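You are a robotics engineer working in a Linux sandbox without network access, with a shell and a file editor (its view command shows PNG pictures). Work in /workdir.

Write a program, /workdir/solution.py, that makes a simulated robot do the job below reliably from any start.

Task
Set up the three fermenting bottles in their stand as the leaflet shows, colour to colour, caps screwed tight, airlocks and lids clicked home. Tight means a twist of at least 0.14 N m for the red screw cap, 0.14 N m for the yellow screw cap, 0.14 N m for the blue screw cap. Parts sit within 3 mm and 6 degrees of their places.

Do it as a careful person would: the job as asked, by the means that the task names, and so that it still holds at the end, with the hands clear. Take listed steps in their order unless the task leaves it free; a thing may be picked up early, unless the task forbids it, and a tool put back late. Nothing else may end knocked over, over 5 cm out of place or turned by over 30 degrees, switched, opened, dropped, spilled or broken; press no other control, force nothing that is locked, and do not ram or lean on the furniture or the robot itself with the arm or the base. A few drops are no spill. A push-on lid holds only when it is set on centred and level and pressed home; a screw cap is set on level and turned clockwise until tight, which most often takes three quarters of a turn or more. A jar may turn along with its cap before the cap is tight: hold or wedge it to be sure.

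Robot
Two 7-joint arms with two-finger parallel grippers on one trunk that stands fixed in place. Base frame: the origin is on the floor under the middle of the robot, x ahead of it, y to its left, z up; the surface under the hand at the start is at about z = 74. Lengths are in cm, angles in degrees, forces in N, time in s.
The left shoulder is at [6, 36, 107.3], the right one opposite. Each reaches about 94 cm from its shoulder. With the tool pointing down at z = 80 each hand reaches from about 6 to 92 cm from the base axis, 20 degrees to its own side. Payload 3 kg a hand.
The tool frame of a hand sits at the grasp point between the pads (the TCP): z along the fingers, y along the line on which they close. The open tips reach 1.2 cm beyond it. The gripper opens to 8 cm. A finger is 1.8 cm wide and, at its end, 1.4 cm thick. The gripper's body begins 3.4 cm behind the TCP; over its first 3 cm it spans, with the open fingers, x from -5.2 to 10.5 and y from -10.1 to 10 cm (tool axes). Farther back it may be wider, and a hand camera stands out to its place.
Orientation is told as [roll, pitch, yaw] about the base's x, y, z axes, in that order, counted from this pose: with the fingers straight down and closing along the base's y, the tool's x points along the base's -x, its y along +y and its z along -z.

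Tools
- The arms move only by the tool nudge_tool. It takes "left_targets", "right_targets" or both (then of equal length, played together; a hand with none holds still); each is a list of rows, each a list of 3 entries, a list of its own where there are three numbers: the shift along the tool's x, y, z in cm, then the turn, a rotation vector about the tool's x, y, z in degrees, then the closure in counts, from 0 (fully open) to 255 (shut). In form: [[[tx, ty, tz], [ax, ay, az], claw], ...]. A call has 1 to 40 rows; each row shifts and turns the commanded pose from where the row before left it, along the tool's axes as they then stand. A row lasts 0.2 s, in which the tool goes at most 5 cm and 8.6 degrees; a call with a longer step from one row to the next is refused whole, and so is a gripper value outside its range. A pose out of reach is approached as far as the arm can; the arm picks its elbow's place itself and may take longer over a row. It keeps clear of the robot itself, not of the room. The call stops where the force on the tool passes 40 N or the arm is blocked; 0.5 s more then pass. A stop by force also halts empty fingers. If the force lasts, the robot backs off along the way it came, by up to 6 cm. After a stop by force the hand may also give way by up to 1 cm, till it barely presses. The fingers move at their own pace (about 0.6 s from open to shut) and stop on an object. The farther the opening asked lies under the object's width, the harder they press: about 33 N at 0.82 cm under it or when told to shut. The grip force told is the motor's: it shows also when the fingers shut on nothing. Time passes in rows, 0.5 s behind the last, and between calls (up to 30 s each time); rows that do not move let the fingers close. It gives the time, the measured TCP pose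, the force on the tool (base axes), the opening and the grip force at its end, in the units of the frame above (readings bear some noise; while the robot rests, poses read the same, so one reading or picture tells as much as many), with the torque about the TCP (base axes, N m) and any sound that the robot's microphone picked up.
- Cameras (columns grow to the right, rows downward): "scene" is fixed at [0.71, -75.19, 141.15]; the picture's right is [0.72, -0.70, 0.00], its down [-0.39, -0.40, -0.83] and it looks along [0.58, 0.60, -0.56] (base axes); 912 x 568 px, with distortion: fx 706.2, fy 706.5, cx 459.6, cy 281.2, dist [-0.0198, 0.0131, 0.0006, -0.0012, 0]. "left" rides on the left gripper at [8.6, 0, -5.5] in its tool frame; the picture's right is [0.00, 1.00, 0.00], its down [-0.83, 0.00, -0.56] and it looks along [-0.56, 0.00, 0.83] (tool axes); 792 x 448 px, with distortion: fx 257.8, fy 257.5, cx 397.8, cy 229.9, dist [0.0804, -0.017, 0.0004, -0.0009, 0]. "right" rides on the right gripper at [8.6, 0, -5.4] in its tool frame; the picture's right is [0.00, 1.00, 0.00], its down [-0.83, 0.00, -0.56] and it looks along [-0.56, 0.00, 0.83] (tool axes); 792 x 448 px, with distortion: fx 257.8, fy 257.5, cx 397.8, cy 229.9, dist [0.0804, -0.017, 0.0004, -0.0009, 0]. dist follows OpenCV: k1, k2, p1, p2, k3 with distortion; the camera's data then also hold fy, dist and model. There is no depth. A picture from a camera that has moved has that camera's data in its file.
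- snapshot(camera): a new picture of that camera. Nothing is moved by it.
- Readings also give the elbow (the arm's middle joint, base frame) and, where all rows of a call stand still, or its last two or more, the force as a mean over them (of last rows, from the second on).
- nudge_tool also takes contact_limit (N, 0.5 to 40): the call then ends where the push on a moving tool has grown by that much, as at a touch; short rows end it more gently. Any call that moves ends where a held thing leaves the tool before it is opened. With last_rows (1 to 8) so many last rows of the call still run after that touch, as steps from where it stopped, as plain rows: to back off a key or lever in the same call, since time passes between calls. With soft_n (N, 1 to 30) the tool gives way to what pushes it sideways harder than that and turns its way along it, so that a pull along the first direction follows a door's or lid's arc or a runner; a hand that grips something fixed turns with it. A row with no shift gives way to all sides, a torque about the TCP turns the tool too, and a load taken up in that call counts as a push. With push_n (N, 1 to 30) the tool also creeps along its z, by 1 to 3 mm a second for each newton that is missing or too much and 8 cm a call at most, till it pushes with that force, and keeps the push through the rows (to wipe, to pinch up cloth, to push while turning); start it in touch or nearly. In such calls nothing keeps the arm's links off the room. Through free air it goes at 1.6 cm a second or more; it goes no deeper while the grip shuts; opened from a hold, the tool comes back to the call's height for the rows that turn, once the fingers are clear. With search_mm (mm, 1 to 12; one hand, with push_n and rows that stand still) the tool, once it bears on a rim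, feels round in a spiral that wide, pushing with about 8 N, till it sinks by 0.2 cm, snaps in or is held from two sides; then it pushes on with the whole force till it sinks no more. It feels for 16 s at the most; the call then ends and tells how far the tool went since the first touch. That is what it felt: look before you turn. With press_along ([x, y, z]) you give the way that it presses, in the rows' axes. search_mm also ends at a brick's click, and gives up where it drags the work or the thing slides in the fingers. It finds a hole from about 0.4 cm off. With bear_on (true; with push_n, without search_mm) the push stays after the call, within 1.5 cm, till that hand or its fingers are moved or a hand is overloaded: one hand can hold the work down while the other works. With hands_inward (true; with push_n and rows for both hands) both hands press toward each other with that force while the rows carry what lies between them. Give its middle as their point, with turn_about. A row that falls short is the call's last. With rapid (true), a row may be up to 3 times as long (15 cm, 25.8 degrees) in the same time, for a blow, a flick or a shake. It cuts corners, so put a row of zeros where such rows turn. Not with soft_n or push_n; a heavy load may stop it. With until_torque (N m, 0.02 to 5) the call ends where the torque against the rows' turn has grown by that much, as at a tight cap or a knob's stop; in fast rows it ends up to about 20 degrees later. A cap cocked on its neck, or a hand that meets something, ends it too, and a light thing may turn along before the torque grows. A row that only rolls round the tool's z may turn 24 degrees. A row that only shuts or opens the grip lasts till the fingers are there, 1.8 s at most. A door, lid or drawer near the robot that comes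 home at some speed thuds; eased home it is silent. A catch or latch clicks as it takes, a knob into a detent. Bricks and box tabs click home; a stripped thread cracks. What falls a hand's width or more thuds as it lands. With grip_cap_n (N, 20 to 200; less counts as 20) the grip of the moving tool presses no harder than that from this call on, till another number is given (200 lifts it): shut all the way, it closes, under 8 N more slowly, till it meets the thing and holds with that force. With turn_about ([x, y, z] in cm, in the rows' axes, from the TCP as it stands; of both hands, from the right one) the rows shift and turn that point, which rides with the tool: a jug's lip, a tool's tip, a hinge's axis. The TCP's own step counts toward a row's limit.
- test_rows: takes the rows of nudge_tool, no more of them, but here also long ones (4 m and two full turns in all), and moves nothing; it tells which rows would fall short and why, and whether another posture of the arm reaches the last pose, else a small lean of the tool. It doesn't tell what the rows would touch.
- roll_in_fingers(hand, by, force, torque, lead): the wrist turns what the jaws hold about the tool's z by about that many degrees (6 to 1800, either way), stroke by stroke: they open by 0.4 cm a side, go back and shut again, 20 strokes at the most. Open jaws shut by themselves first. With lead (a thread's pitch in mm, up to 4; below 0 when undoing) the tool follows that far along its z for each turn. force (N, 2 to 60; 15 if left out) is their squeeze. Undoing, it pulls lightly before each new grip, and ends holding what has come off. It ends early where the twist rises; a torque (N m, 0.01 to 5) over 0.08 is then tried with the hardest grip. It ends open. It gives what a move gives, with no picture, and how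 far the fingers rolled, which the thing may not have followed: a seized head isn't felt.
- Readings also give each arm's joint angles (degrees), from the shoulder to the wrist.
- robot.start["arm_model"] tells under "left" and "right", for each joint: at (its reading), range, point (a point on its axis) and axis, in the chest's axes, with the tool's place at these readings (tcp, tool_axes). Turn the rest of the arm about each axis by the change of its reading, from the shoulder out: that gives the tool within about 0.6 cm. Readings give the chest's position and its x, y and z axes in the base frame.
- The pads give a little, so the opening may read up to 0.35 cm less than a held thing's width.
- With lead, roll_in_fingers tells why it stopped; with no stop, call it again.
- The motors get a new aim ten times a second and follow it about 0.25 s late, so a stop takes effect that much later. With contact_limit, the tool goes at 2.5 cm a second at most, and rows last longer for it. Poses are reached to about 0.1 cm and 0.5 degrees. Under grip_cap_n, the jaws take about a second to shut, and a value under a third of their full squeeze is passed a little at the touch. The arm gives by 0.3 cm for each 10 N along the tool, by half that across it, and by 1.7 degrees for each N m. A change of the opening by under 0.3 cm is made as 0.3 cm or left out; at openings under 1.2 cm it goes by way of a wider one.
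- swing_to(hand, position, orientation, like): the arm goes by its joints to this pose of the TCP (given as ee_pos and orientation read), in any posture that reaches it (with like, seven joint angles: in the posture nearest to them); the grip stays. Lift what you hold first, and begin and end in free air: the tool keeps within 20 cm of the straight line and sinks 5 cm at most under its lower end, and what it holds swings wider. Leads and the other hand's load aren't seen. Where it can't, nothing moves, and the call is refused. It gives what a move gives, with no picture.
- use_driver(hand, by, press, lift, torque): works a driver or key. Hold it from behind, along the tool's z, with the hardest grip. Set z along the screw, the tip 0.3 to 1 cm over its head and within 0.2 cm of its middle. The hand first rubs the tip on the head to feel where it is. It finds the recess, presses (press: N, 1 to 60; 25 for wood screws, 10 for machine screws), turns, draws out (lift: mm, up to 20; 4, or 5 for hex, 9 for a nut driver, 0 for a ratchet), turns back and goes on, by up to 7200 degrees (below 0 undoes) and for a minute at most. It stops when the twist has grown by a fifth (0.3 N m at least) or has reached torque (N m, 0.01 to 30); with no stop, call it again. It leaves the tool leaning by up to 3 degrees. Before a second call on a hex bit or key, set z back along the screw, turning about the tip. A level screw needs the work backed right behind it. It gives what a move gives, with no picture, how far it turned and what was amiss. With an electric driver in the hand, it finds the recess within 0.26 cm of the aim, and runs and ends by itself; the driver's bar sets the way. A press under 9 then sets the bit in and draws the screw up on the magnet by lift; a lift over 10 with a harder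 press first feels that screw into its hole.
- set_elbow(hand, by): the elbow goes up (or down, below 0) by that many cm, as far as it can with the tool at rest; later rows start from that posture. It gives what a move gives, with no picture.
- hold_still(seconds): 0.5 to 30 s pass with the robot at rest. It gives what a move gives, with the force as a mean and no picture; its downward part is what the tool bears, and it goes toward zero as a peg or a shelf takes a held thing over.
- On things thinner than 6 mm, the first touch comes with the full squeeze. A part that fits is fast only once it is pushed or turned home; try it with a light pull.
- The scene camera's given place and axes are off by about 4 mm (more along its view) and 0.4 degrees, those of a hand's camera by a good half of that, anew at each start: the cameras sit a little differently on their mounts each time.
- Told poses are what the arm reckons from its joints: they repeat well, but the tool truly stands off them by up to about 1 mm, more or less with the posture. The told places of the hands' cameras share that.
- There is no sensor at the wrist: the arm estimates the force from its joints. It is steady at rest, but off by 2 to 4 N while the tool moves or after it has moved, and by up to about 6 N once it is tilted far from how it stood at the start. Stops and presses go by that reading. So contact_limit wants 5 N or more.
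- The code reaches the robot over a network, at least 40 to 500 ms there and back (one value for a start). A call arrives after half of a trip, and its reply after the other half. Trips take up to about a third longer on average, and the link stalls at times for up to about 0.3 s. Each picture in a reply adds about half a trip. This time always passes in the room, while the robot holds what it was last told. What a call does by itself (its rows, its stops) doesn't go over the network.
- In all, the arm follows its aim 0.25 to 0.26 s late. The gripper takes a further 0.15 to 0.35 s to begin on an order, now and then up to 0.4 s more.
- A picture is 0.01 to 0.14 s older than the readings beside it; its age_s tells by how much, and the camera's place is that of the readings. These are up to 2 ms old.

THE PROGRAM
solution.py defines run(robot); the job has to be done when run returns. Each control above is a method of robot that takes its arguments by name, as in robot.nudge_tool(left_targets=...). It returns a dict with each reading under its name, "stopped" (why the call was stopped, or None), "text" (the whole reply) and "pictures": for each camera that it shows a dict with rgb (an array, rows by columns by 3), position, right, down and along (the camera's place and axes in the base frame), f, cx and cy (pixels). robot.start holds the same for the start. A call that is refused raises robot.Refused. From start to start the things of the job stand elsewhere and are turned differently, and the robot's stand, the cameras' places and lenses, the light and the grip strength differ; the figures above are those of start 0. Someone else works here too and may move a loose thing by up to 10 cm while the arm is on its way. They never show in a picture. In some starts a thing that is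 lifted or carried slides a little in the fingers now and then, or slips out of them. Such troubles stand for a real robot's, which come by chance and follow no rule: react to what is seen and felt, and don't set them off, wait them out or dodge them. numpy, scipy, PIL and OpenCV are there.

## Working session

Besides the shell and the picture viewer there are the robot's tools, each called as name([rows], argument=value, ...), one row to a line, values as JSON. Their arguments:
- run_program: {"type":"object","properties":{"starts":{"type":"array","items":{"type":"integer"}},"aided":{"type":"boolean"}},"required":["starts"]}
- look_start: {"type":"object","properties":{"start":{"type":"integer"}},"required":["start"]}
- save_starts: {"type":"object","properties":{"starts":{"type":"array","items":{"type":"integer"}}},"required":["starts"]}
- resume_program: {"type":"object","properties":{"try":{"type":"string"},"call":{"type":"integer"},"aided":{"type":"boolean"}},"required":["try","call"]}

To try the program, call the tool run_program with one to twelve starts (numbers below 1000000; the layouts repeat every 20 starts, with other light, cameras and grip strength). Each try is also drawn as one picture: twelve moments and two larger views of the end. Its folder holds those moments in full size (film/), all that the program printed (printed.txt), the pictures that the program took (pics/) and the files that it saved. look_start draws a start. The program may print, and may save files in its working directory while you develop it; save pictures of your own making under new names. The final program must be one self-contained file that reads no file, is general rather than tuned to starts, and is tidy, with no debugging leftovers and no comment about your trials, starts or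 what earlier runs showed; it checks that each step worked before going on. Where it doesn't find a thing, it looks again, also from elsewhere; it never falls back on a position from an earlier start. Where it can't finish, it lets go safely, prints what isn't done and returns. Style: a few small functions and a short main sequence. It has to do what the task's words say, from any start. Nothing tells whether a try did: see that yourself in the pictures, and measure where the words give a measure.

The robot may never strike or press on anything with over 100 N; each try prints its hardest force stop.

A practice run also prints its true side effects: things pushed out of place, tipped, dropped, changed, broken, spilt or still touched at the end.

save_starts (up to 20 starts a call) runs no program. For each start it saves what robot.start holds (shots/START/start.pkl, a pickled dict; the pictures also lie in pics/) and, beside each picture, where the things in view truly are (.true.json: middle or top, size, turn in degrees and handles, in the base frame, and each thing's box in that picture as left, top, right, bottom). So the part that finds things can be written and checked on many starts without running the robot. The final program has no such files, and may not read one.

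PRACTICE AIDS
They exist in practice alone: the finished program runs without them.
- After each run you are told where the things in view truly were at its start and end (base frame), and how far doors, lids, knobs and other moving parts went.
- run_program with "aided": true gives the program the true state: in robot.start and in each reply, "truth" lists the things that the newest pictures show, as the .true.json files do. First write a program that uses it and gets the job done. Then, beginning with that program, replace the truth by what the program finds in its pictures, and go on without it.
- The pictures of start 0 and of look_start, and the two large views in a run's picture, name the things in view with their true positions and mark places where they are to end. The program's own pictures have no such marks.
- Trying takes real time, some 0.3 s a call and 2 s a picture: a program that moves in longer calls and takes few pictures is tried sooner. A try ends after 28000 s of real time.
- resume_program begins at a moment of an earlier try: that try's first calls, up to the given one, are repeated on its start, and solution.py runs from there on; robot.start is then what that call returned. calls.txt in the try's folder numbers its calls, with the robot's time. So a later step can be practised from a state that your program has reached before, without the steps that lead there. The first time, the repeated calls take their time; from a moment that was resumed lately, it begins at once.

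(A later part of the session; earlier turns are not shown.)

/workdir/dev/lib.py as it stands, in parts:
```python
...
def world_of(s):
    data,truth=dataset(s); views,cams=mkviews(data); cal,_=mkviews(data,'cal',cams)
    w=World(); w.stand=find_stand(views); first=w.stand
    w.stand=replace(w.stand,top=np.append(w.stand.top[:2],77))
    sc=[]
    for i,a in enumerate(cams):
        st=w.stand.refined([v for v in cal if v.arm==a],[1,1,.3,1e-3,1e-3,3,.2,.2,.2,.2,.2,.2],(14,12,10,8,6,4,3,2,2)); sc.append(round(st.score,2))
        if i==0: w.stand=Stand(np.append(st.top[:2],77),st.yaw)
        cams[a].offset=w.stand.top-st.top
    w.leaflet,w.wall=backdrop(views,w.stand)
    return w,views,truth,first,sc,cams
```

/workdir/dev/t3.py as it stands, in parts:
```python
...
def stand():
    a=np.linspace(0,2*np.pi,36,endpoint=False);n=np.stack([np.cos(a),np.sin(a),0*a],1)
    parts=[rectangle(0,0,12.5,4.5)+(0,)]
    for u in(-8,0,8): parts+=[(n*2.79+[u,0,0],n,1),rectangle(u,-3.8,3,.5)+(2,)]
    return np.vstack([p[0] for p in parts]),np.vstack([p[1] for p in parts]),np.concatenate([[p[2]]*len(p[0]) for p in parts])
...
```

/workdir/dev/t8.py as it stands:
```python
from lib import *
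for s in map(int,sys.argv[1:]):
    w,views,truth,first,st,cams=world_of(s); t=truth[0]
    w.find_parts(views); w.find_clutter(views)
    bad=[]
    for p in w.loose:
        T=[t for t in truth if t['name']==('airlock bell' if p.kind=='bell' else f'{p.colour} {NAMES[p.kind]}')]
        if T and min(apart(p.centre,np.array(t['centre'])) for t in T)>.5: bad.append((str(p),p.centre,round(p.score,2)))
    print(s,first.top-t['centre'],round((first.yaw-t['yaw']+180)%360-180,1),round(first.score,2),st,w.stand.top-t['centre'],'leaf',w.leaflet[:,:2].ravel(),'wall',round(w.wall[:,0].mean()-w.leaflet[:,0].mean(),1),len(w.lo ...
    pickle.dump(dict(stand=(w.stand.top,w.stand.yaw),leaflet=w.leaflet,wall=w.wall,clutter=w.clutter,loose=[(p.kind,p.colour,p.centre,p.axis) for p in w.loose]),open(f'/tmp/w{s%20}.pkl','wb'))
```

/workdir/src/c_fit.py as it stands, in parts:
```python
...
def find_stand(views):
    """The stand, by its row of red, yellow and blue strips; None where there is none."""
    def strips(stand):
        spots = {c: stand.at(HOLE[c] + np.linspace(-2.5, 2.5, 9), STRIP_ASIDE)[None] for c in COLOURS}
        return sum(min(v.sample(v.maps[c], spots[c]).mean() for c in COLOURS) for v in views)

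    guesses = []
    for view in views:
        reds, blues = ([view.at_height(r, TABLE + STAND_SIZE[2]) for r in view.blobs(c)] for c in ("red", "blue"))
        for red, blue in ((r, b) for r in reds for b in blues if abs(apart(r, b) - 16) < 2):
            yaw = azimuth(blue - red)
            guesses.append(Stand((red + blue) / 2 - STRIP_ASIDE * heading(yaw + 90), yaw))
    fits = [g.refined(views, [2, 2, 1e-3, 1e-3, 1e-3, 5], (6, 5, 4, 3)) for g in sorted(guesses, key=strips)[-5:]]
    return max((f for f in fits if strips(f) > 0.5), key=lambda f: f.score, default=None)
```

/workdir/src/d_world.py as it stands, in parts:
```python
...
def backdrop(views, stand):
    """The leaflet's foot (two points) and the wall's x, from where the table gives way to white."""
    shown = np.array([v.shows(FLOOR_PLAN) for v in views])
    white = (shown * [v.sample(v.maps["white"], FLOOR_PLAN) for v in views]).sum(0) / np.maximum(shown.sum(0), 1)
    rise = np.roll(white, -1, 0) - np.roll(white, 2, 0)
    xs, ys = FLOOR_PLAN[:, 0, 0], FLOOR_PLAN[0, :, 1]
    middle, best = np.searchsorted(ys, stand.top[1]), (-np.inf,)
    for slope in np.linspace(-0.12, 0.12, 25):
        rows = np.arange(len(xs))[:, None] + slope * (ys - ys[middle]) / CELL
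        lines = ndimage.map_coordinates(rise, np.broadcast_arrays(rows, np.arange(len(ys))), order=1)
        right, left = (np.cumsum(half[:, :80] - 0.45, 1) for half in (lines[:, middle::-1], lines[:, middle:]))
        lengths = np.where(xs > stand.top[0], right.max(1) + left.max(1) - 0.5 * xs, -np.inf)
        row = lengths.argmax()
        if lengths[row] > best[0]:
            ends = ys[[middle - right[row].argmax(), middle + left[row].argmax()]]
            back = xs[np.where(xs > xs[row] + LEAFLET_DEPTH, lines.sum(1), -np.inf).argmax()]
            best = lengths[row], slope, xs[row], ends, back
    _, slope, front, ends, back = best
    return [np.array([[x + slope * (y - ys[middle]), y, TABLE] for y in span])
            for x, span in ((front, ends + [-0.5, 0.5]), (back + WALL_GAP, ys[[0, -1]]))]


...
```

```bash
cd /workdir && python - <<'EOF'
p='src/d_world.py';s=open(p).read()
s=s.replace("right, left = np.cumsum(lines[:, middle::-1] - 0.3, 1), np.cumsum(lines[:, middle:] - 0.3, 1)","right, left = (np.cumsum(half[:, :80] - 0.45, 1) for half in (lines[:, middle::-1], lines[:, middle:]))")
s=s.replace("lengths = np.where(xs > stand.top[0], right.max(1) + left.max(1), -np.inf)","lengths = np.where(xs > stand.top[0], np.minimum(right.max(1), 10) + np.minimum(left.max(1), 10) + 0.3 * (right.max(1) + left.max(1)), -np.inf)")
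s=s.replace("np.minimum(right.max(1), 10) + np.minimum(left.max(1), 10) + 0.3 * (right.max(1) + left.max(1))","right.max(1) + left.max(1) - 0.5 * xs")
open(p,'w').write(s)
p='src/c_fit.py';s=open(p).read()
s=s.replace("[2, 2, 0.2, 1e-3, 1e-3, 5]","[2, 2, 1e-3, 1e-3, 1e-3, 5]")
open(p,'w').write(s)
p='dev/lib.py';s=open(p).read()
s=s.replace("(8,6,4,3,2,2))","(14,12,10,8,6,4,3,2,2)); sc.append(round(st.score,2))").replace("    for i,a in enumerate(cams):","    sc=[]\n    for i,a in enumerate(cams):").replace("first,st,cams","first,sc,cams")
open(p,'w').write(s)
p='dev/t8.py';s=open(p).read()
s=s.replace("round(st.score,2)","st,w.stand.top-t['centre']").replace(",bad)",",len(bad))")
open(p,'w').write(s)
EOF
export OMP_NUM_THREADS=1 OPENBLAS_NUM_THREADS=1
python dev/t8.py 20 21 22 23 24 25 26 27 28 29 > /tmp/o1 2>&1 & cd /workdir; python dev/t8.py 30 31 32 33 34 35 36 37 38 39 > /tmp/o2 2>&1; wait; cat /tmp/o1 /tmp/o2
```

```text
20 [-0.35 -0.11  1.5 ] -0.5 0.85 [0.98, 0.97] [-0.1   0.08  1.5 ] leaf [ 77.5 -27.5  77.5  16.5] wall 19.0 18 0.76 0
21 [ 0.02 -0.14  1.5 ] 0.0 0.71 [0.98, 0.97] [0.17 0.01 1.5 ] leaf [ 73. -19.  73.  25.] wall 19.0 18 0.8 0
22 [ 0.33 -0.08  1.5 ] -0.5 0.56 [0.97, 0.95] [0.05 0.03 1.5 ] leaf [ 75.78 -20.    77.1   24.  ] wall 21.5 18 0.81 0
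23 [0.02 0.1  1.5 ] 0.2 0.83 [0.97, 0.98] [-0.15 -0.05  1.5 ] leaf [ 77.5 -28.   77.5  15.5] wall 19.0 18 0.75 0
24 [0.04 0.11 1.5 ] -0.2 0.64 [0.98, 0.96] [0.04 0.14 1.5 ] leaf [ 69.8 -21.   72.   23. ] wall 22.7 18 0.82 0
25 [-0.12 -0.08  1.5 ] 0.3 0.71 [0.97, 0.97] [-0.15  0.02  1.5 ] leaf [ 60.36 -43.    62.08   0.  ] wall 22.8 18 0.69 0
26 [-0.27  0.02  1.5 ] 0.5 0.63 [0.97, 0.98] [-0.14  0.08  1.5 ] leaf [ 77.5 -28.   77.5  16. ] wall 19.0 18 0.77 0
27 [-0.24 -0.06  1.5 ] 0.1 0.9 [0.98, 0.97] [-0.   -0.08  1.5 ] leaf [ 72.5 -38.   72.5   6. ] wall 19.0 18 0.81 0
28 [-0.33  0.27  1.5 ] 0.3 0.64 [0.98, 0.97] [-0.12  0.08  1.5 ] leaf [ 76.28 -33.5   77.57   9.5 ] wall 17.9 18 0.78 0
29 [-0.06 -0.17  1.5 ] -0.4 0.83 [0.97, 0.96] [-0.11  0.05  1.5 ] leaf [ 77.  -23.5  77.   20. ] wall 19.5 18 0.79 0
30 [ 0.1  -0.29  1.5 ] 0.4 0.48 [0.96, 0.97] [-0.27 -0.07  1.5 ] leaf [ 76.5 -18.5  76.5  25. ] wall 20.0 18 0.81 0
31 [-0.29  0.04  1.5 ] 0.0 0.71 [0.98, 0.97] [0.07 0.07 1.5 ] leaf [ 77.55 -24.5   75.35  19.5 ] wall 18.1 18 0.78 0
32 [-0.02 -0.18  1.5 ] -1.8 0.49 [0.98, 0.96] [ 0.08 -0.07  1.5 ] leaf [ 72.5 -23.   72.5  20.5] wall 19.0 18 0.8 0
33 [-0.14 -0.07  1.5 ] -0.1 0.64 [0.96, 0.98] [ 0.12 -0.05  1.5 ] leaf [ 66.31 -27.5   65.44  16.  ] wall 20.2 18 0.72 0
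34 [-0.01 -0.14  1.5 ] -0.2 0.46 [0.98, 0.98] [0.18 0.1  1.5 ] leaf [ 67.5 -32.5  67.5  10.5] wall 19.5 18 0.71 0
35 [-0.27 -0.41  1.5 ] 0.3 0.51 [0.97, 0.97] [-0.06 -0.1   1.5 ] leaf [ 72.5 -33.   72.5  10.5] wall 19.0 18 0.77 0
36 [ 0.11 -0.3   1.5 ] -0.6 0.76 [0.97, 0.96] [-0.01  0.11  1.5 ] leaf [ 72.5 -18.   72.5  26. ] wall 19.0 18 0.8 0
37 [-0.1  -0.26  1.5 ] 0.3 0.59 [0.96, 0.96] [ 0.06 -0.1   1.5 ] leaf [ 62.16 -42.    60.85   1.5 ] wall 22.4 18 0.79 0
38 [ 0.06 -0.22  1.5 ] 0.3 0.65 [0.97, 0.96] [-0.03 -0.15  1.5 ] leaf [ 72.5 -22.5  72.5  20.5] wall 19.0 18 0.79 0
39 [-0.1  -0.21  1.5 ] 0.0 0.55 [0.98, 0.96] [-0.02 -0.15  1.5 ] leaf [ 67.5 -38.   67.5   5.5] wall 19.5 18 0.78 0
```

```bash
cd /workdir && cat dev/e6.py; cut -c1-170 runs/012_start5/log.txt | tail -48
```

```text
def run(robot):
    R = Arm(robot, 'right'); L = Arm(robot, 'left')
    L.go([45,15,100],ori())
    R.go([45,-30,112],ori(0,0,90)); R.go([45,-17,110],ori(0,-56,90)); R.snap(); L.show('L')
    L.go(L.cp,ori(0,0,90)); R.snap(); L.show('L')
    L.go(L.cp,ori(0,0,-90)); L.width(4); R.snap(); L.show('L')
    L.go([40,35,105],ori())
    R.go([45,-30,110],ori(0,0,90)); R.go([55,-58,100],ori()); R.go([66,-58,96],ori()); R.grip(255)
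    R.go([80,-58,96],step=.5,contact_limit=6); R.show('back'); R.snap()
    R.go([62,-58,96]); R.go([62,-58,96],ori(0,0,90)); R.go([80,-58,96],step=.5,contact_limit=6); R.show('side')
    R.go([62,-58,96]); R.go([62,-58,96],ori(0,0,180)); R.go([80,-58,96],step=.5,contact_limit=6); R.show('camera')
    R.go([62,-58,96]); R.go([62,-58,96],ori(0,0,45)); R.go([80,-58,96],step=.5,contact_limit=6); R.show('45')
    R.go([62,-58,96]); R.go([62,-58,96],ori(0,0,-45)); R.go([80,-58,96],step=.5,contact_limit=6); R.show('-45')
    R.go([62,-58,96]); R.go([68,-58,100],ori(0,-20,0)); R.go([85,-58,100],step=.5,contact_limit=6); R.show('p20')
    R.go([62,-58,100]); R.go([68,-58,100],ori(0,-60,0)); R.go([85,-58,100],step=.5,contact_limit=6); R.show('tip')
    R.go([62,-58,100]); R.grip(0); R.go([60,-58,95],ori(0,-20,50)); R.snap()
    R.go([65,-55,95],ori(0,-30,80)); R.snap()
L 1.4 [44.99 15.   99.94] [ 0.  -0.2  0.2] [-0.9, 1.1, 2.4] [-0.06, 0.07, 0.08] 8.0 0.0  {}
L 9.6 [45.01 15.06 99.98] [ 0.  -0.1 90.1] [-0.4, 1.0, 0.3] [-0.11, 0.1, -0.01] 8.0 0.1  {}
L 13.5 [45.01 15.22 99.99] [  0.2   0.  144. ] [0.7, 2.8, 1.1] [-0.35, 0.02, -0.11] 4.0 0.2  {}
back 27.0 [ 74.81 -57.88  96.04] [ 0.  -0.2  0. ] [-3.8, -1.1, 0.5] [0.02, -0.2, 0.17] 0.0 29.8 stopped in row 20 (right hand): the force on the tool changed by as much a
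side 35.9 [ 69.99 -58.04  96.02] [-0.5  0.1 90.3] [-3.6, -0.6, 1.2] [0.0, -0.23, 0.03] 0.0 29.4 stopped in row 18 (right hand): the force on the tool changed by as much a
camera 43.9 [ 69.08 -58.01  96.02] [  0.1  -0.2 179.9] [-1.8, -1.4, 2.1] [-0.03, -0.1, 0.15] 0.0 29.7 stopped in row 16 (right hand): the force on the tool changed by as 
45 55.4 [ 71.64 -57.98  96.02] [-0.  -0.1 45.2] [-0.8, -2.3, 0.2] [0.03, -0.02, -0.04] 0.0 29.6 stopped in row 22 (right hand): the force on the tool changed by as much a
-45 64.8 [ 71.83 -58.02  95.91] [ -0.3   0.  -44.9] [-2.4, -1.3, -1.3] [0.15, -0.26, 0.18] 0.0 29.0 stopped in row 22 (right hand): the force on the tool changed by as mu
p20 72.6 [ 76.65 -57.98 100.01] [  0.1 -19.9  -0.2] [-1.8, 0.2, 0.7] [-0.22, 0.06, 0.1] 0.0 29.8 stopped in row 19 (right hand): the force on the tool changed by as much 
tip 81.0 [ 78.46 -57.99 100.09] [ -0.1 -59.9   0.1] [-1.9, -1.6, 2.5] [-0.1, 0.12, 0.09] 0.0 29.6 stopped in row 23 (right hand): the force on the tool changed by as much
```

```bash
cd /workdir && cat dev/e4.py; ls runs/010_start0 runs/009_start0; (cat runs/010_start0/log.txt 2>/dev/null || cat runs/010_start0/printed.txt) | cut -c1-150 | grep -v '^   ' | tail -75
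```

```text
def run(robot):
    R = Arm(robot, 'right'); L = Arm(robot, 'left')
    R.go([55,-35,102], ori())
    H=[63.52,8.44]
    L.go([44.9,14,92], ori()); L.up(85.3); L.grip(255); L.show('grip'); L.up(92); L.snap()
    L.go(H+[92]); L.up(88.8); L.show('above'); L.snap()
    L.go(H+[85.2], step=.5, contact_limit=6); L.show('in')
    L.grip(0); L.up(92); L.snap()
    L.go([47,23.5,92]); L.up(75.4); L.grip(255); L.show('ring'); L.up(92); L.snap()
    L.go(H+[92]); L.up(89); L.show('above'); L.snap()
    L.go(H+[85.0], step=.5, contact_limit=6); L.show('in')
    L.grip(0); L.up(92); L.snap()
    L.go([57.9,22.5,92]); L.up(75.5); L.grip(255); L.show('cap'); L.up(92); L.snap()
    L.go(H+[92], ori(0,0,90)); L.up(89.2); L.show('above'); L.snap()
    L.go(H+[86.0], step=.5, contact_limit=6); L.show('on'); L.snap()
    for i in range(8):
        L.send([[Z,[0,0,10],255]]*3, push_n=10); L.show('turn')
    L.snap()
runs/009_start0:
calls.txt
film
film.png
log.txt
printed.txt
solution.py

runs/010_start0:
calls.txt
film
film.png
log.txt
pics
printed.txt
solution.py
-3 20.8 -0.17 0.34 (143.0, 1, 'rel', 164.0, 6.1) None None
-3 23.7 -0.17 0.3 (143.0, 1, 'rel', 167.0, 6.1) None None
-3 26.9 -0.25 0.17 (143.0, 1, 'rel', 170.0, 6.1) None None
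-3 29.8 -0.23 0.21 (143.0, 1, 'rel', 173.0, 6.1) None None
-3 33.0 -0.3 0.14 (142.0, 1, 'rel', 177.0, 6.1) None None
-3 36.2 -0.12 0.15 (142.0, 1, 'rel', 180.0, 6.1) None None
-3 39.1 -0.11 0.1 (142.0, 1, 'rel', 183.0, 6.1) None None
-3 42.0 -0.15 0.19 (142.0, 1, 'rel', 186.0, 6.1) None None
-3 45.0 -0.11 0.15 (142.0, 1, 'rel', 189.0, 6.1) None None
-3 48.1 -0.16 0.21 (142.0, 1, 'rel', 192.0, 6.1) None None
-3 51.0 -0.13 0.32 (142.0, 1, 'rel', 195.0, 6.1) None None
-3 54.3 -0.1 0.35 (142.0, 1, 'rel', 198.0, 6.1) None None
-3 57.3 -0.09 0.37 (142.0, 1, 'rel', 201.0, 6.1) None None
-3 60.2 -0.17 0.26 (142.0, 1, 'rel', 204.0, 6.1) None None
-3 63.0 -0.08 0.28 (142.0, 1, 'rel', 207.0, 6.1) None None
-3 66.2 -0.14 0.32 (142.0, 1, 'rel', 210.0, 6.1) None None
-3 69.1 -0.2 0.41 (142.0, 1, 'rel', 213.0, 6.1) None None
-3 72.2 -0.21 0.26 (142.0, 1, 'rel', 216.0, 6.1) None None
-3 75.3 -0.21 0.09 (142.0, 1, 'rel', 219.0, 6.1) None None
3 72.2 -0.14 0.14 (142.0, 1, 'rel', 216.0, 6.1) None None
3 69.3 -0.04 0.13 (142.0, 1, 'rel', 213.0, 6.1) None None
3 66.4 -0.19 -0.06 (142.0, 1, 'rel', 211.0, 6.1) None None
3 63.2 -0.08 -0.04 (142.0, 1, 'rel', 207.0, 6.1) None None
3 60.1 -0.06 0.12 (142.0, 1, 'rel', 204.0, 6.1) None None
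3 57.1 -0.15 0.07 (142.0, 1, 'rel', 201.0, 6.1) None None
3 54.2 -0.07 0.06 (142.0, 1, 'rel', 198.0, 6.1) None None
3 51.0 -0.11 0.06 (142.0, 1, 'rel', 195.0, 6.1) None None
3 48.4 -0.13 -0.06 (142.0, 1, 'rel', 192.0, 6.1) None None
3 45.1 -0.09 -0.12 (142.0, 1, 'rel', 189.0, 6.1) None None
3 42.3 0.02 -0.08 (142.0, 1, 'rel', 186.0, 6.1) None None
3 39.1 -0.19 -0.02 (142.0, 1, 'rel', 183.0, 6.1) None None
3 36.0 -0.15 -0.06 (142.0, 1, 'rel', 180.0, 6.1) None None
3 33.2 -0.09 0.08 (142.0, 1, 'rel', 177.0, 6.1) None None
3 30.2 -0.08 0.04 (142.0, 1, 'rel', 174.0, 6.1) None None
3 27.3 0.03 -0.22 (142.0, 1, 'rel', 171.0, 6.1) None None
3 24.4 0.01 -0.11 (142.0, 1, 'rel', 168.0, 6.1) None None
3 21.2 0.15 -0.25 (142.0, 1, 'rel', 165.0, 6.1) None None
3 18.4 0.04 -0.19 (142.0, 1, 'rel', 163.0, 6.1) None None
3 15.4 -0.11 0.04 (142.0, 1, 'rel', 159.0, 6.0) None None
3 12.4 0.17 -0.22 (142.0, 1, 'rel', 156.0, 6.1) None None
3 9.4 0.04 -0.26 (142.0, 1, 'rel', 153.0, 6.0) None None
3 6.5 0.2 -0.22 (142.0, 1, 'rel', 151.0, 6.0) None None
3 3.6 0.14 -0.17 (142.0, 1, 'rel', 148.0, 6.1) None None
3 1.9 0.74 -0.76 (141.0, 1, 'rel', 147.0, 6.0) None None
1.5 0.1 0.67 -0.55 (141.0, 1, 'rel', 148.0, 6.1) None None
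1.5 -1.3 0.71 -0.62 (141.0, 1, 'rel', 148.0, 6.1) None None
1.5 -3.4 0.48 -0.55 (141.0, 1, 'rel', 148.0, 6.1) None None
1.5 -4.8 0.58 -0.56 (141.0, 1, 'rel', 148.0, 6.1) None None
1.5 -6.2 0.44 -0.57 (141.0, 1, 'rel', 148.0, 6.1) None None
1.5 -8.0 0.42 -0.48 (141.0, 1, 'rel', 148.0, 6.1) None None
1.5 -9.3 0.33 -0.42 (142.0, 1, 'rel', 147.0, 6.0) None None
1.5 -11.0 0.19 -0.38 (142.0, 1, 'rel', 147.0, 6.1) None None
1.5 -12.5 0.41 -0.43 (142.0, 1, 'rel', 147.0, 6.1) None None
1.5 -14.1 0.37 -0.43 (142.0, 1, 'rel', 147.0, 6.0) None None
time_s: 300.5
left_ee_pos: [54.95, 5.09, 108.02]
left_orientation: [0.0, -0.3, -14.1]
left_wrist_force: [1.8, 1.1, 0.3]
left_ft_torque: [0.09, 0.23, 0.37]
left_opening: 3.63
left_gripper_force: 33.2
left_joint angles: [20.1, 4.9, 12.5, 111.2, -1.3, 63.7, 19.1]
left_elbow: [15.5, 30.59, 138.09]
right_ee_pos: [54.98, 5.02, 99.22]
right_orientation: [1.1, -84.7, 88.1]
right_wrist_force: [-1.3, 0.6, 0.9]
right_ft_torque: [-0.18, 0.25, -0.43]
right_opening: 5.3
right_gripper_force: 33.0
right_joint angles: [23.2, 20.6, 2.8, 122.4, 108.1, 69.3, -145.2]
right_elbow: [23.1, -28.21, 134.01]
left joints allow a turn about the tool's z of: [220.0, -100.0]
chest position: [-0.0, 0.0, 107.28]
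chest axes: [[1.0, 0.0, 0.0001], [0.0, 1.0, -0.0001], [-0.0001, 0.0001, 1.0]]
stops so far: 1, the hardest at 40 N
```

```bash
cd /workdir && ls -la . src dev runs | head -100 && cat src/a_model.py src/b_see.py
```

```text
.:
total 36
drwxr-xr-x  8 agent agent 4096 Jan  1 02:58 .
drwxr-xr-x 22 root  root  4096 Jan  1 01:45 ..
drwxr-xr-x  2 agent agent 4096 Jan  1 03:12 dev
drwxr-xr-x  2 agent agent 4096 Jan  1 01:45 pics
drwxr-xr-x 33 agent agent 4096 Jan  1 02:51 runs
drwxr-xr-x 22 agent agent 4096 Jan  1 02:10 shots
-rw-r--r--  1 agent agent 3922 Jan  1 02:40 solution.py
drwxr-xr-x  2 agent agent 4096 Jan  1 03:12 src
drwxr-xr-x  3 agent agent 4096 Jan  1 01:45 start0

dev:
total 88
drwxr-xr-x 2 agent agent 4096 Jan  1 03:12 .
drwxr-xr-x 8 agent agent 4096 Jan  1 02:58 ..
-rw-r--r-- 1 agent agent 2646 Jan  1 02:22 base.py
-rw-r--r-- 1 agent agent 1207 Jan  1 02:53 data.py
-rw-r--r-- 1 agent agent  562 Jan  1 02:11 e1.py
-rw-r--r-- 1 agent agent 1306 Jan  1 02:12 e2.py
-rw-r--r-- 1 agent agent 1137 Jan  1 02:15 e3.py
-rw-r--r-- 1 agent agent  911 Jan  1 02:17 e4.py
-rw-r--r-- 1 agent agent 1916 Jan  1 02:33 e5.py
-rw-r--r-- 1 agent agent 1301 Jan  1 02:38 e6.py
-rw-r--r-- 1 agent agent 1276 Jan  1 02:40 e7.py
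-rw-r--r-- 1 agent agent 1223 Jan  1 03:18 lib.py
-rw-r--r-- 1 agent agent  817 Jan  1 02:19 mont.py
-rw-r--r-- 1 agent agent 1749 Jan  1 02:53 t1.py
-rw-r--r-- 1 agent agent  328 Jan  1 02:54 t2.py
-rw-r--r-- 1 agent agent 3830 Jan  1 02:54 t3.py
-rw-r--r-- 1 agent agent  969 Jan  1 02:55 t4.py
-rw-r--r-- 1 agent agent 1578 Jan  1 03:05 t5.py
-rw-r--r-- 1 agent agent 1103 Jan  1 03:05 t6.py
-rw-r--r-- 1 agent agent 1222 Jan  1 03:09 t7.py
-rw-r--r-- 1 agent agent  888 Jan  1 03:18 t8.py
-rw-r--r-- 1 agent agent 1835 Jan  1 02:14 util.py

runs:
total 132
drwxr-xr-x 33 agent agent 4096 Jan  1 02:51 .
drwxr-xr-x  8 agent agent 4096 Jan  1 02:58 ..
drwxr-xr-x  3 agent agent 4096 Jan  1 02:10 002_start1
drwxr-xr-x  4 agent agent 4096 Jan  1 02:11 003_start0
drwxr-xr-x  4 agent agent 4096 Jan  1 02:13 004_start0
drwxr-xr-x  4 agent agent 4096 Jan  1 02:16 005_start0
drwxr-xr-x  4 agent agent 4096 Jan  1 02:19 006_start0
drwxr-xr-x  4 agent agent 4096 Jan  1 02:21 007_start0
drwxr-xr-x  4 agent agent 4096 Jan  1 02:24 008_start0
drwxr-xr-x  3 agent agent 4096 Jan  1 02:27 009_start0
drwxr-xr-x  4 agent agent 4096 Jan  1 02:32 010_start0
drwxr-xr-x  4 agent agent 4096 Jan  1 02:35 011_start0
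drwxr-xr-x  4 agent agent 4096 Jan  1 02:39 012_start5
drwxr-xr-x  4 agent agent 4096 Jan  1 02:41 013_start20
drwxr-xr-x  4 agent agent 4096 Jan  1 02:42 013_start21
drwxr-xr-x  4 agent agent 4096 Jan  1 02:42 013_start22
drwxr-xr-x  4 agent agent 4096 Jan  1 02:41 013_start23
drwxr-xr-x  4 agent agent 4096 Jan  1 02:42 013_start24
drwxr-xr-x  4 agent agent 4096 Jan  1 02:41 013_start25
drwxr-xr-x  4 agent agent 4096 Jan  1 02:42 013_start26
drwxr-xr-x  4 agent agent 4096 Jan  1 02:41 013_start27
drwxr-xr-x  4 agent agent 4096 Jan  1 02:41 013_start28
drwxr-xr-x  4 agent agent 4096 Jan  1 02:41 013_start29
drwxr-xr-x  4 agent agent 4096 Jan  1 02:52 014_start30
drwxr-xr-x  4 agent agent 4096 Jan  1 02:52 014_start31
drwxr-xr-x  4 agent agent 4096 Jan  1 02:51 014_start32
drwxr-xr-x  4 agent agent 4096 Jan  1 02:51 014_start33
drwxr-xr-x  4 agent agent 4096 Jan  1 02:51 014_start34
drwxr-xr-x  4 agent agent 4096 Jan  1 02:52 014_start35
drwxr-xr-x  4 agent agent 4096 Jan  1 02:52 014_start36
drwxr-xr-x  4 agent agent 4096 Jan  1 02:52 014_start37
drwxr-xr-x  4 agent agent 4096 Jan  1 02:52 014_start38
drwxr-xr-x  4 agent agent 4096 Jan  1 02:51 014_start39

src:
total 36
drwxr-xr-x 2 agent agent 4096 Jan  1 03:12 .
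drwxr-xr-x 8 agent agent 4096 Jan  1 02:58 ..
-rw-r--r-- 1 agent agent 3177 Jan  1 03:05 a_model.py
-rw-r--r-- 1 agent agent 8065 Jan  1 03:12 b_see.py
-rw-r--r-- 1 agent agent 6945 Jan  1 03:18 c_fit.py
-rw-r--r-- 1 agent agent 6577 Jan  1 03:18 d_world.py
"""Sets up three fermenting bottles in their stand. Lengths in cm, angles in degrees, forces in N."""
from dataclasses import dataclass, replace

import cv2
import numpy as np
from scipy import ndimage
from scipy.spatial import cKDTree
from scipy.spatial.transform import Rotation

UP = np.array([0.0, 0.0, 1.0])
TABLE = 74.0
COLOURS = ("red", "yellow", "blue")
STEPS = ("bottle", "ring", "cap", "airlock", "bell", "lid")

# ---------------------------------------------------------------- the parts and the hand

# A part is a pile of tubes about its axis: outer radius, inner radius, from, to, share of its colour.
TUBES = {
    "bottle": [(2.72, 0, -3.5, -0.2, 1), (2.71, 0, -3.51, -0.19, 0)],
    "ring": [(2.2, 1.58, -0.5, 0.5, 1)],
    "cap": [(1.85, 0, -1.15, 0.7, 1), (0.9, 0.47, 0.7, 1.15, 0), (0.48, 0, 0.7, 0.71, 0)],
    "airlock": [(1.5, 0, -1.25, 2.5, 0.9), (1.53, 0, -0.5, 0.15, 1), (0.43, 0, -3.05, 3.05, 0.8)],
    "bell": [(0.9, 0, -1.55, 1.55, 1)],
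    "lid": [(1.8, 0, -1.0, 1.0, 1)],
}
RADIUS = {"bottle": 2.7, "ring": 2.2, "cap": 1.85, "airlock": 1.5, "bell": 0.9, "lid": 1.8}
HALF = {"bottle": 6.3, "ring": 0.5, "cap": 1.15, "airlock": 3.05, "bell": 1.55, "lid": 1.0}
# Height of each mounted part's middle over the table.
SEAT = {"bottle": 7.3, "ring": 11.2, "cap": 13.4, "airlock": 15.8, "bell": 17.6, "lid": 18.6}
STAND_SIZE = np.array([25.0, 9.0, 3.0])
HOLE = {"red": -8.0, "yellow": 0.0, "blue": 8.0}
HOLE_RADIUS, STRIP_ASIDE = 2.78, -3.8


@dataclass
class Part:
    """A round part. Its axis points to the end that is on top once it is mounted."""
    kind: str
    colour: str
    centre: np.ndarray
    axis: np.ndarray
    score: float = 0.0

    def __str__(self):
        return f"{self.colour} {self.kind}"

    @property
    def lying(self):
        return abs(self.axis[2]) < 0.5


def unit(v):
    return v / np.maximum(np.linalg.norm(v, axis=-1, keepdims=True), 1e-9)


def heading(yaw):
    a = np.radians(yaw)
    return np.stack([np.cos(a), np.sin(a), 0 * a], -1)


def azimuth(v):
    return np.degrees(np.arctan2(v[..., 1], v[..., 0]))


def turn(vector):
    return Rotation.from_rotvec(vector, degrees=True).as_matrix()


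def across(axis):
    """Two unit vectors square to the axis and to each other."""
    u = unit(np.cross(axis, UP if abs(axis[2]) < 0.9 else [1.0, 0, 0]))
    return u, np.cross(axis, u)


def grid(*ranges):
    return np.stack(np.meshgrid(*ranges, indexing="ij"), -1)


def hand_balls(opening):
    """Balls (x, y, z, radius) that fill the hand, in the tool frame; the first ten are the fingers."""
    finger = [(0.7, 0.5, 0.8), (0.75, -0.4, 0.9), (1.2, -1.4, 1.0), (1.6, -2.3, 1.1), (1.7, -3.2, 1.1)]
    balls = [(0, s * (opening / 2 + y), z, r) for s in (-1, 1) for y, z, r in finger]
    balls += [(x, y, -4.7, 1.35) for x in (-0.9, 0.9) for y in np.linspace(-9, 9, 11)]
    balls += [(0, y, z, 2.6) for y in np.linspace(-7.8, 7.8, 7) for z in (-6.5, -9)]
    balls += [(-3.8, 0, -5.7, 1.9), (9.3, 0, -6.4, 2.3), (6.5, 0, -8.2, 1.5), (4, 0, -9, 1.5)]
    balls += [(0, 0, z, 5.0) for z in (-13.5, -17, -21, -25)]
    balls += [(5, s * 5, -13, 2.8) for s in (-1, 1)]
    return np.array(balls, float)


# ---------------------------------------------------------------- seeing

def ramp(x, low, high):
    return np.clip((x - low) / (high - low), 0, 1)


class Camera:
    """What is learnt about a hand camera: its white, its shift and turn on the mount, its arm's offset."""

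    def __init__(self, picture):
        rgb = picture["rgb"]
        fingers = np.concatenate([rgb[-48:-8, 150:200], rgb[-48:-8, -192:-142]]).reshape(-1, 3)
        self.white = 2.05 * np.median(fingers, 0).astype(np.float32)
        self.fix, self.offset = np.zeros(6), np.zeros(3)


class View:
    """One picture, with a map of each part colour. balls are the fingers, in the base frame."""

    def __init__(self, picture, camera, balls):
        self.lens, self.camera, self.balls = picture, camera, balls
        self.told_axes = np.array([picture[k] for k in ("right", "down", "along")], float)
        self.rgb = cv2.GaussianBlur(picture["rgb"].astype(np.float32), (0, 0), 0.6) / camera.white
        r, g, b = np.log(self.rgb + 0.02).transpose(2, 0, 1)
        warm, lemon, lit = r - g, g - b, ramp(self.rgb.max(2), 0.07, 0.16)
        self.maps = {
            "red": ramp(warm - 0.8 * np.maximum(lemon, 0), 0.18, 0.62) * lit,
            "yellow": ramp(lemon - 1.1 * warm, 0.1, 0.54) * ramp(warm, 0, 0.08) * lit,
            "blue": ramp(-lemon, 0.02, 0.38) * lit,
            "white": ramp(abs(warm) + abs(lemon), 0.42, 0.2) * ramp(self.rgb[..., 1], 0.15, 0.38),
        }

    @property
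    def eye(self):
        return self.lens["position"] + self.camera.offset + self.camera.fix[:3] @ self.told_axes

    @property
    def axes(self):
        return turn(self.camera.fix[3:]).T @ self.told_axes

    def project(self, points):
        x, y, z = np.moveaxis((points - self.eye) @ self.axes.T, -1, 0)
        x, y = x / np.maximum(z, 0.1), y / np.maximum(z, 0.1)
        k1, k2, p1, p2, k3 = self.lens["dist"]
        r2 = np.minimum(x * x + y * y, 3.5)
        k = 1 + r2 * (k1 + r2 * (k2 + r2 * k3))
        u = x * k + 2 * p1 * x * y + p2 * (r2 + 2 * x * x)
        v = y * k + 2 * p2 * x * y + p1 * (r2 + 2 * y * y)
        return np.stack([self.lens["f"] * u + self.lens["cx"], self.lens["fy"] * v + self.lens["cy"]], -1)

    def ray(self, pixel):
        k = self.lens
        matrix = np.array([[k["f"], 0, k["cx"]], [0, k["fy"], k["cy"]], [0, 0, 1]])
        x, y = cv2.undistortPoints(np.array([[pixel]], float), matrix, np.array(k["dist"], float))[0, 0]
        return np.array([x, y, 1]) @ self.axes

    def at_height(self, ray, z):
        return self.eye + ray * (z - self.eye[2]) / min(ray[2], -1e-3)

    def sample(self, image, points):
        """The image at a two-dimensional array of points."""
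        return cv2.remap(image, self.project(points).astype(np.float32), None, cv2.INTER_LINEAR)

    def shows(self, points):
        """Which points are in the picture and not behind a finger."""
        pixels = self.project(points)
        inside = ((pixels > 3) & (pixels < np.array(self.rgb.shape[1::-1]) - 4)).all(-1)
        rays, balls = points - self.eye, self.balls[:, :3] - self.eye
        nearest = unit(rays) @ balls.T
        hit = (balls ** 2).sum(1) - nearest ** 2 < (self.balls[:, 3] + 0.15) ** 2
        return inside & ~(hit & (nearest < np.linalg.norm(rays, axis=-1)[..., None] + 0.5)).any(-1)

    def blobs(self, colour):
        """Rays through the middles of the patches of a colour."""
        _, _, stats, middles = cv2.connectedComponentsWithStats((self.maps[colour] > 0.35).astype(np.uint8))
        return [self.ray(m) for m, s in zip(middles[1:], stats[1:]) if 25 < s[cv2.CC_STAT_AREA] < 12000]


def cast(parts, eye, rays):
    """How far each unit ray goes till it meets one of the parts, and the share of colour there."""
    depth, paint = np.full(rays.shape[:-1], np.inf), np.zeros(rays.shape[:-1], np.float32)
    for part in parts:
        start = eye - part.centre
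        height, climb = start @ part.axis, rays @ part.axis + 1e-9
        slant = 1 - climb ** 2 + 1e-8
        middle = (height * climb - rays @ start) / slant
        miss = start @ start - height ** 2 - slant * middle ** 2
        for outer, inner, low, high, share in TUBES[part.kind]:
            body, bore = (np.sqrt(np.maximum(r * r - miss, 0) / slant) for r in (outer, inner))
            ends = np.sort([(low - height) / climb, (high - height) / climb], 0)
            enter = np.maximum(ends[0], middle - body)
            enter = np.where(abs(enter - middle) < bore, middle + bore, enter)
            hit = (enter < np.minimum(ends[1], middle + body)) & (enter < depth)
            depth[hit], paint[hit] = enter[hit], share
    return depth, paint


def painted_middle(part):
    return part.centre + part.axis * np.mean(TUBES[part.kind][0][2:4])


def match(view, part, slack):
    """The part, slid level by up to slack to where its colour fits best; its score is the overlap."""
    step, middle = 0.15, painted_middle(part)
    size, play = int((np.hypot(RADIUS[part.kind], min(HALF[part.kind], 3)) + 0.5) / step), int(slack / step)
    axes = np.array(across(unit(middle - view.eye)))
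    span = np.arange(-size - play, size + play + 1) * step
    points = middle + grid(span, span) @ axes
    inner = slice(play, len(span) - play)
    depth, paint = cast([part], view.eye, unit(points[inner, inner] - view.eye))
    window = cv2.dilate(np.isfinite(depth).astype(np.float32), cv2.getStructuringElement(cv2.MORPH_ELLIPSE, (9, 9)))
    visible, glassy = view.shows(points[inner, inner]), part.kind in ("bottle", "airlock")
    paint, window = paint * visible, window * visible
    seen = ramp(view.sample(view.maps[part.colour], points), *((0, 0.5) if glassy else (0.4, 0.9)))
    both, found = cv2.matchTemplate(seen, paint, cv2.TM_CCORR), cv2.matchTemplate(seen ** 2, window, cv2.TM_CCORR)
    overlap = both / (found + (paint ** 2).sum() - both + 1e-6)
    best = np.unravel_index(overlap.argmax(), overlap.shape)
    moved = view.at_height(middle + (np.array(best) - play) * step @ axes - view.eye, middle[2])
    return replace(part, centre=part.centre + moved - middle, score=float(overlap[best]))


def resting(kind, colour, where, axis):
    """A part that rests on the table with its coloured piece over the given place."""
    part = Part(kind, colour, np.zeros(3), axis)
    part.centre = np.append((where - painted_middle(part))[:2], TABLE + (RADIUS if part.lying else HALF)[kind])
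    return part


def apart(a, b):
    return np.linalg.norm((a - b)[..., :2], axis=-1)


def confirm(views, part, slack=0.75):
    """The part as several views see it; near views count most, those that it is hidden from least."""
    fits = [match(v, part, slack) for v in views]
    scores = np.array([p.score for p in fits])
    weights = (0.1 + ramp(scores, 0.4, 0.7)) / [np.sum((v.eye - part.centre) ** 2) for v in views]
    centre = np.average([p.centre for p in fits], 0, weights * (scores + 0.01) ** 3)
    return replace(part, centre=centre, score=np.average(scores, 0, weights))


def candidates(views, kind, colour, axes, near):
    """All places that near accepts where such a part may rest, with the best of the given axes."""
    height = painted_middle(resting(kind, colour, np.zeros(3), axes[0]))[2]
    spots = [(v, v.at_height(ray, height)) for v in views for ray in v.blobs(colour)]
    rough = [match(v, resting(kind, colour, w, axes[0]), 2.4 if kind == "bottle" else 1.2) for v, w in spots if near(w)]
    tried, found = [], []
    for guess in sorted(rough, key=lambda p: -p.score):
        where = painted_middle(guess)
        good = sorted((v for v in views if v.shows(where)), key=lambda v: np.linalg.norm(v.eye - where))
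        if guess.score > 0.4 and good and all(apart(where, w) > 1.2 for w in tried):
            tried.append(where)
            if confirm(good, guess).score > 0.35:
                poses = [confirm(good[:3], resting(kind, colour, where, a), 1.0) for a in axes]
                found.append(confirm(good, max(poses, key=lambda p: p.score)))
    return sorted(found, key=lambda p: -p.score)
```

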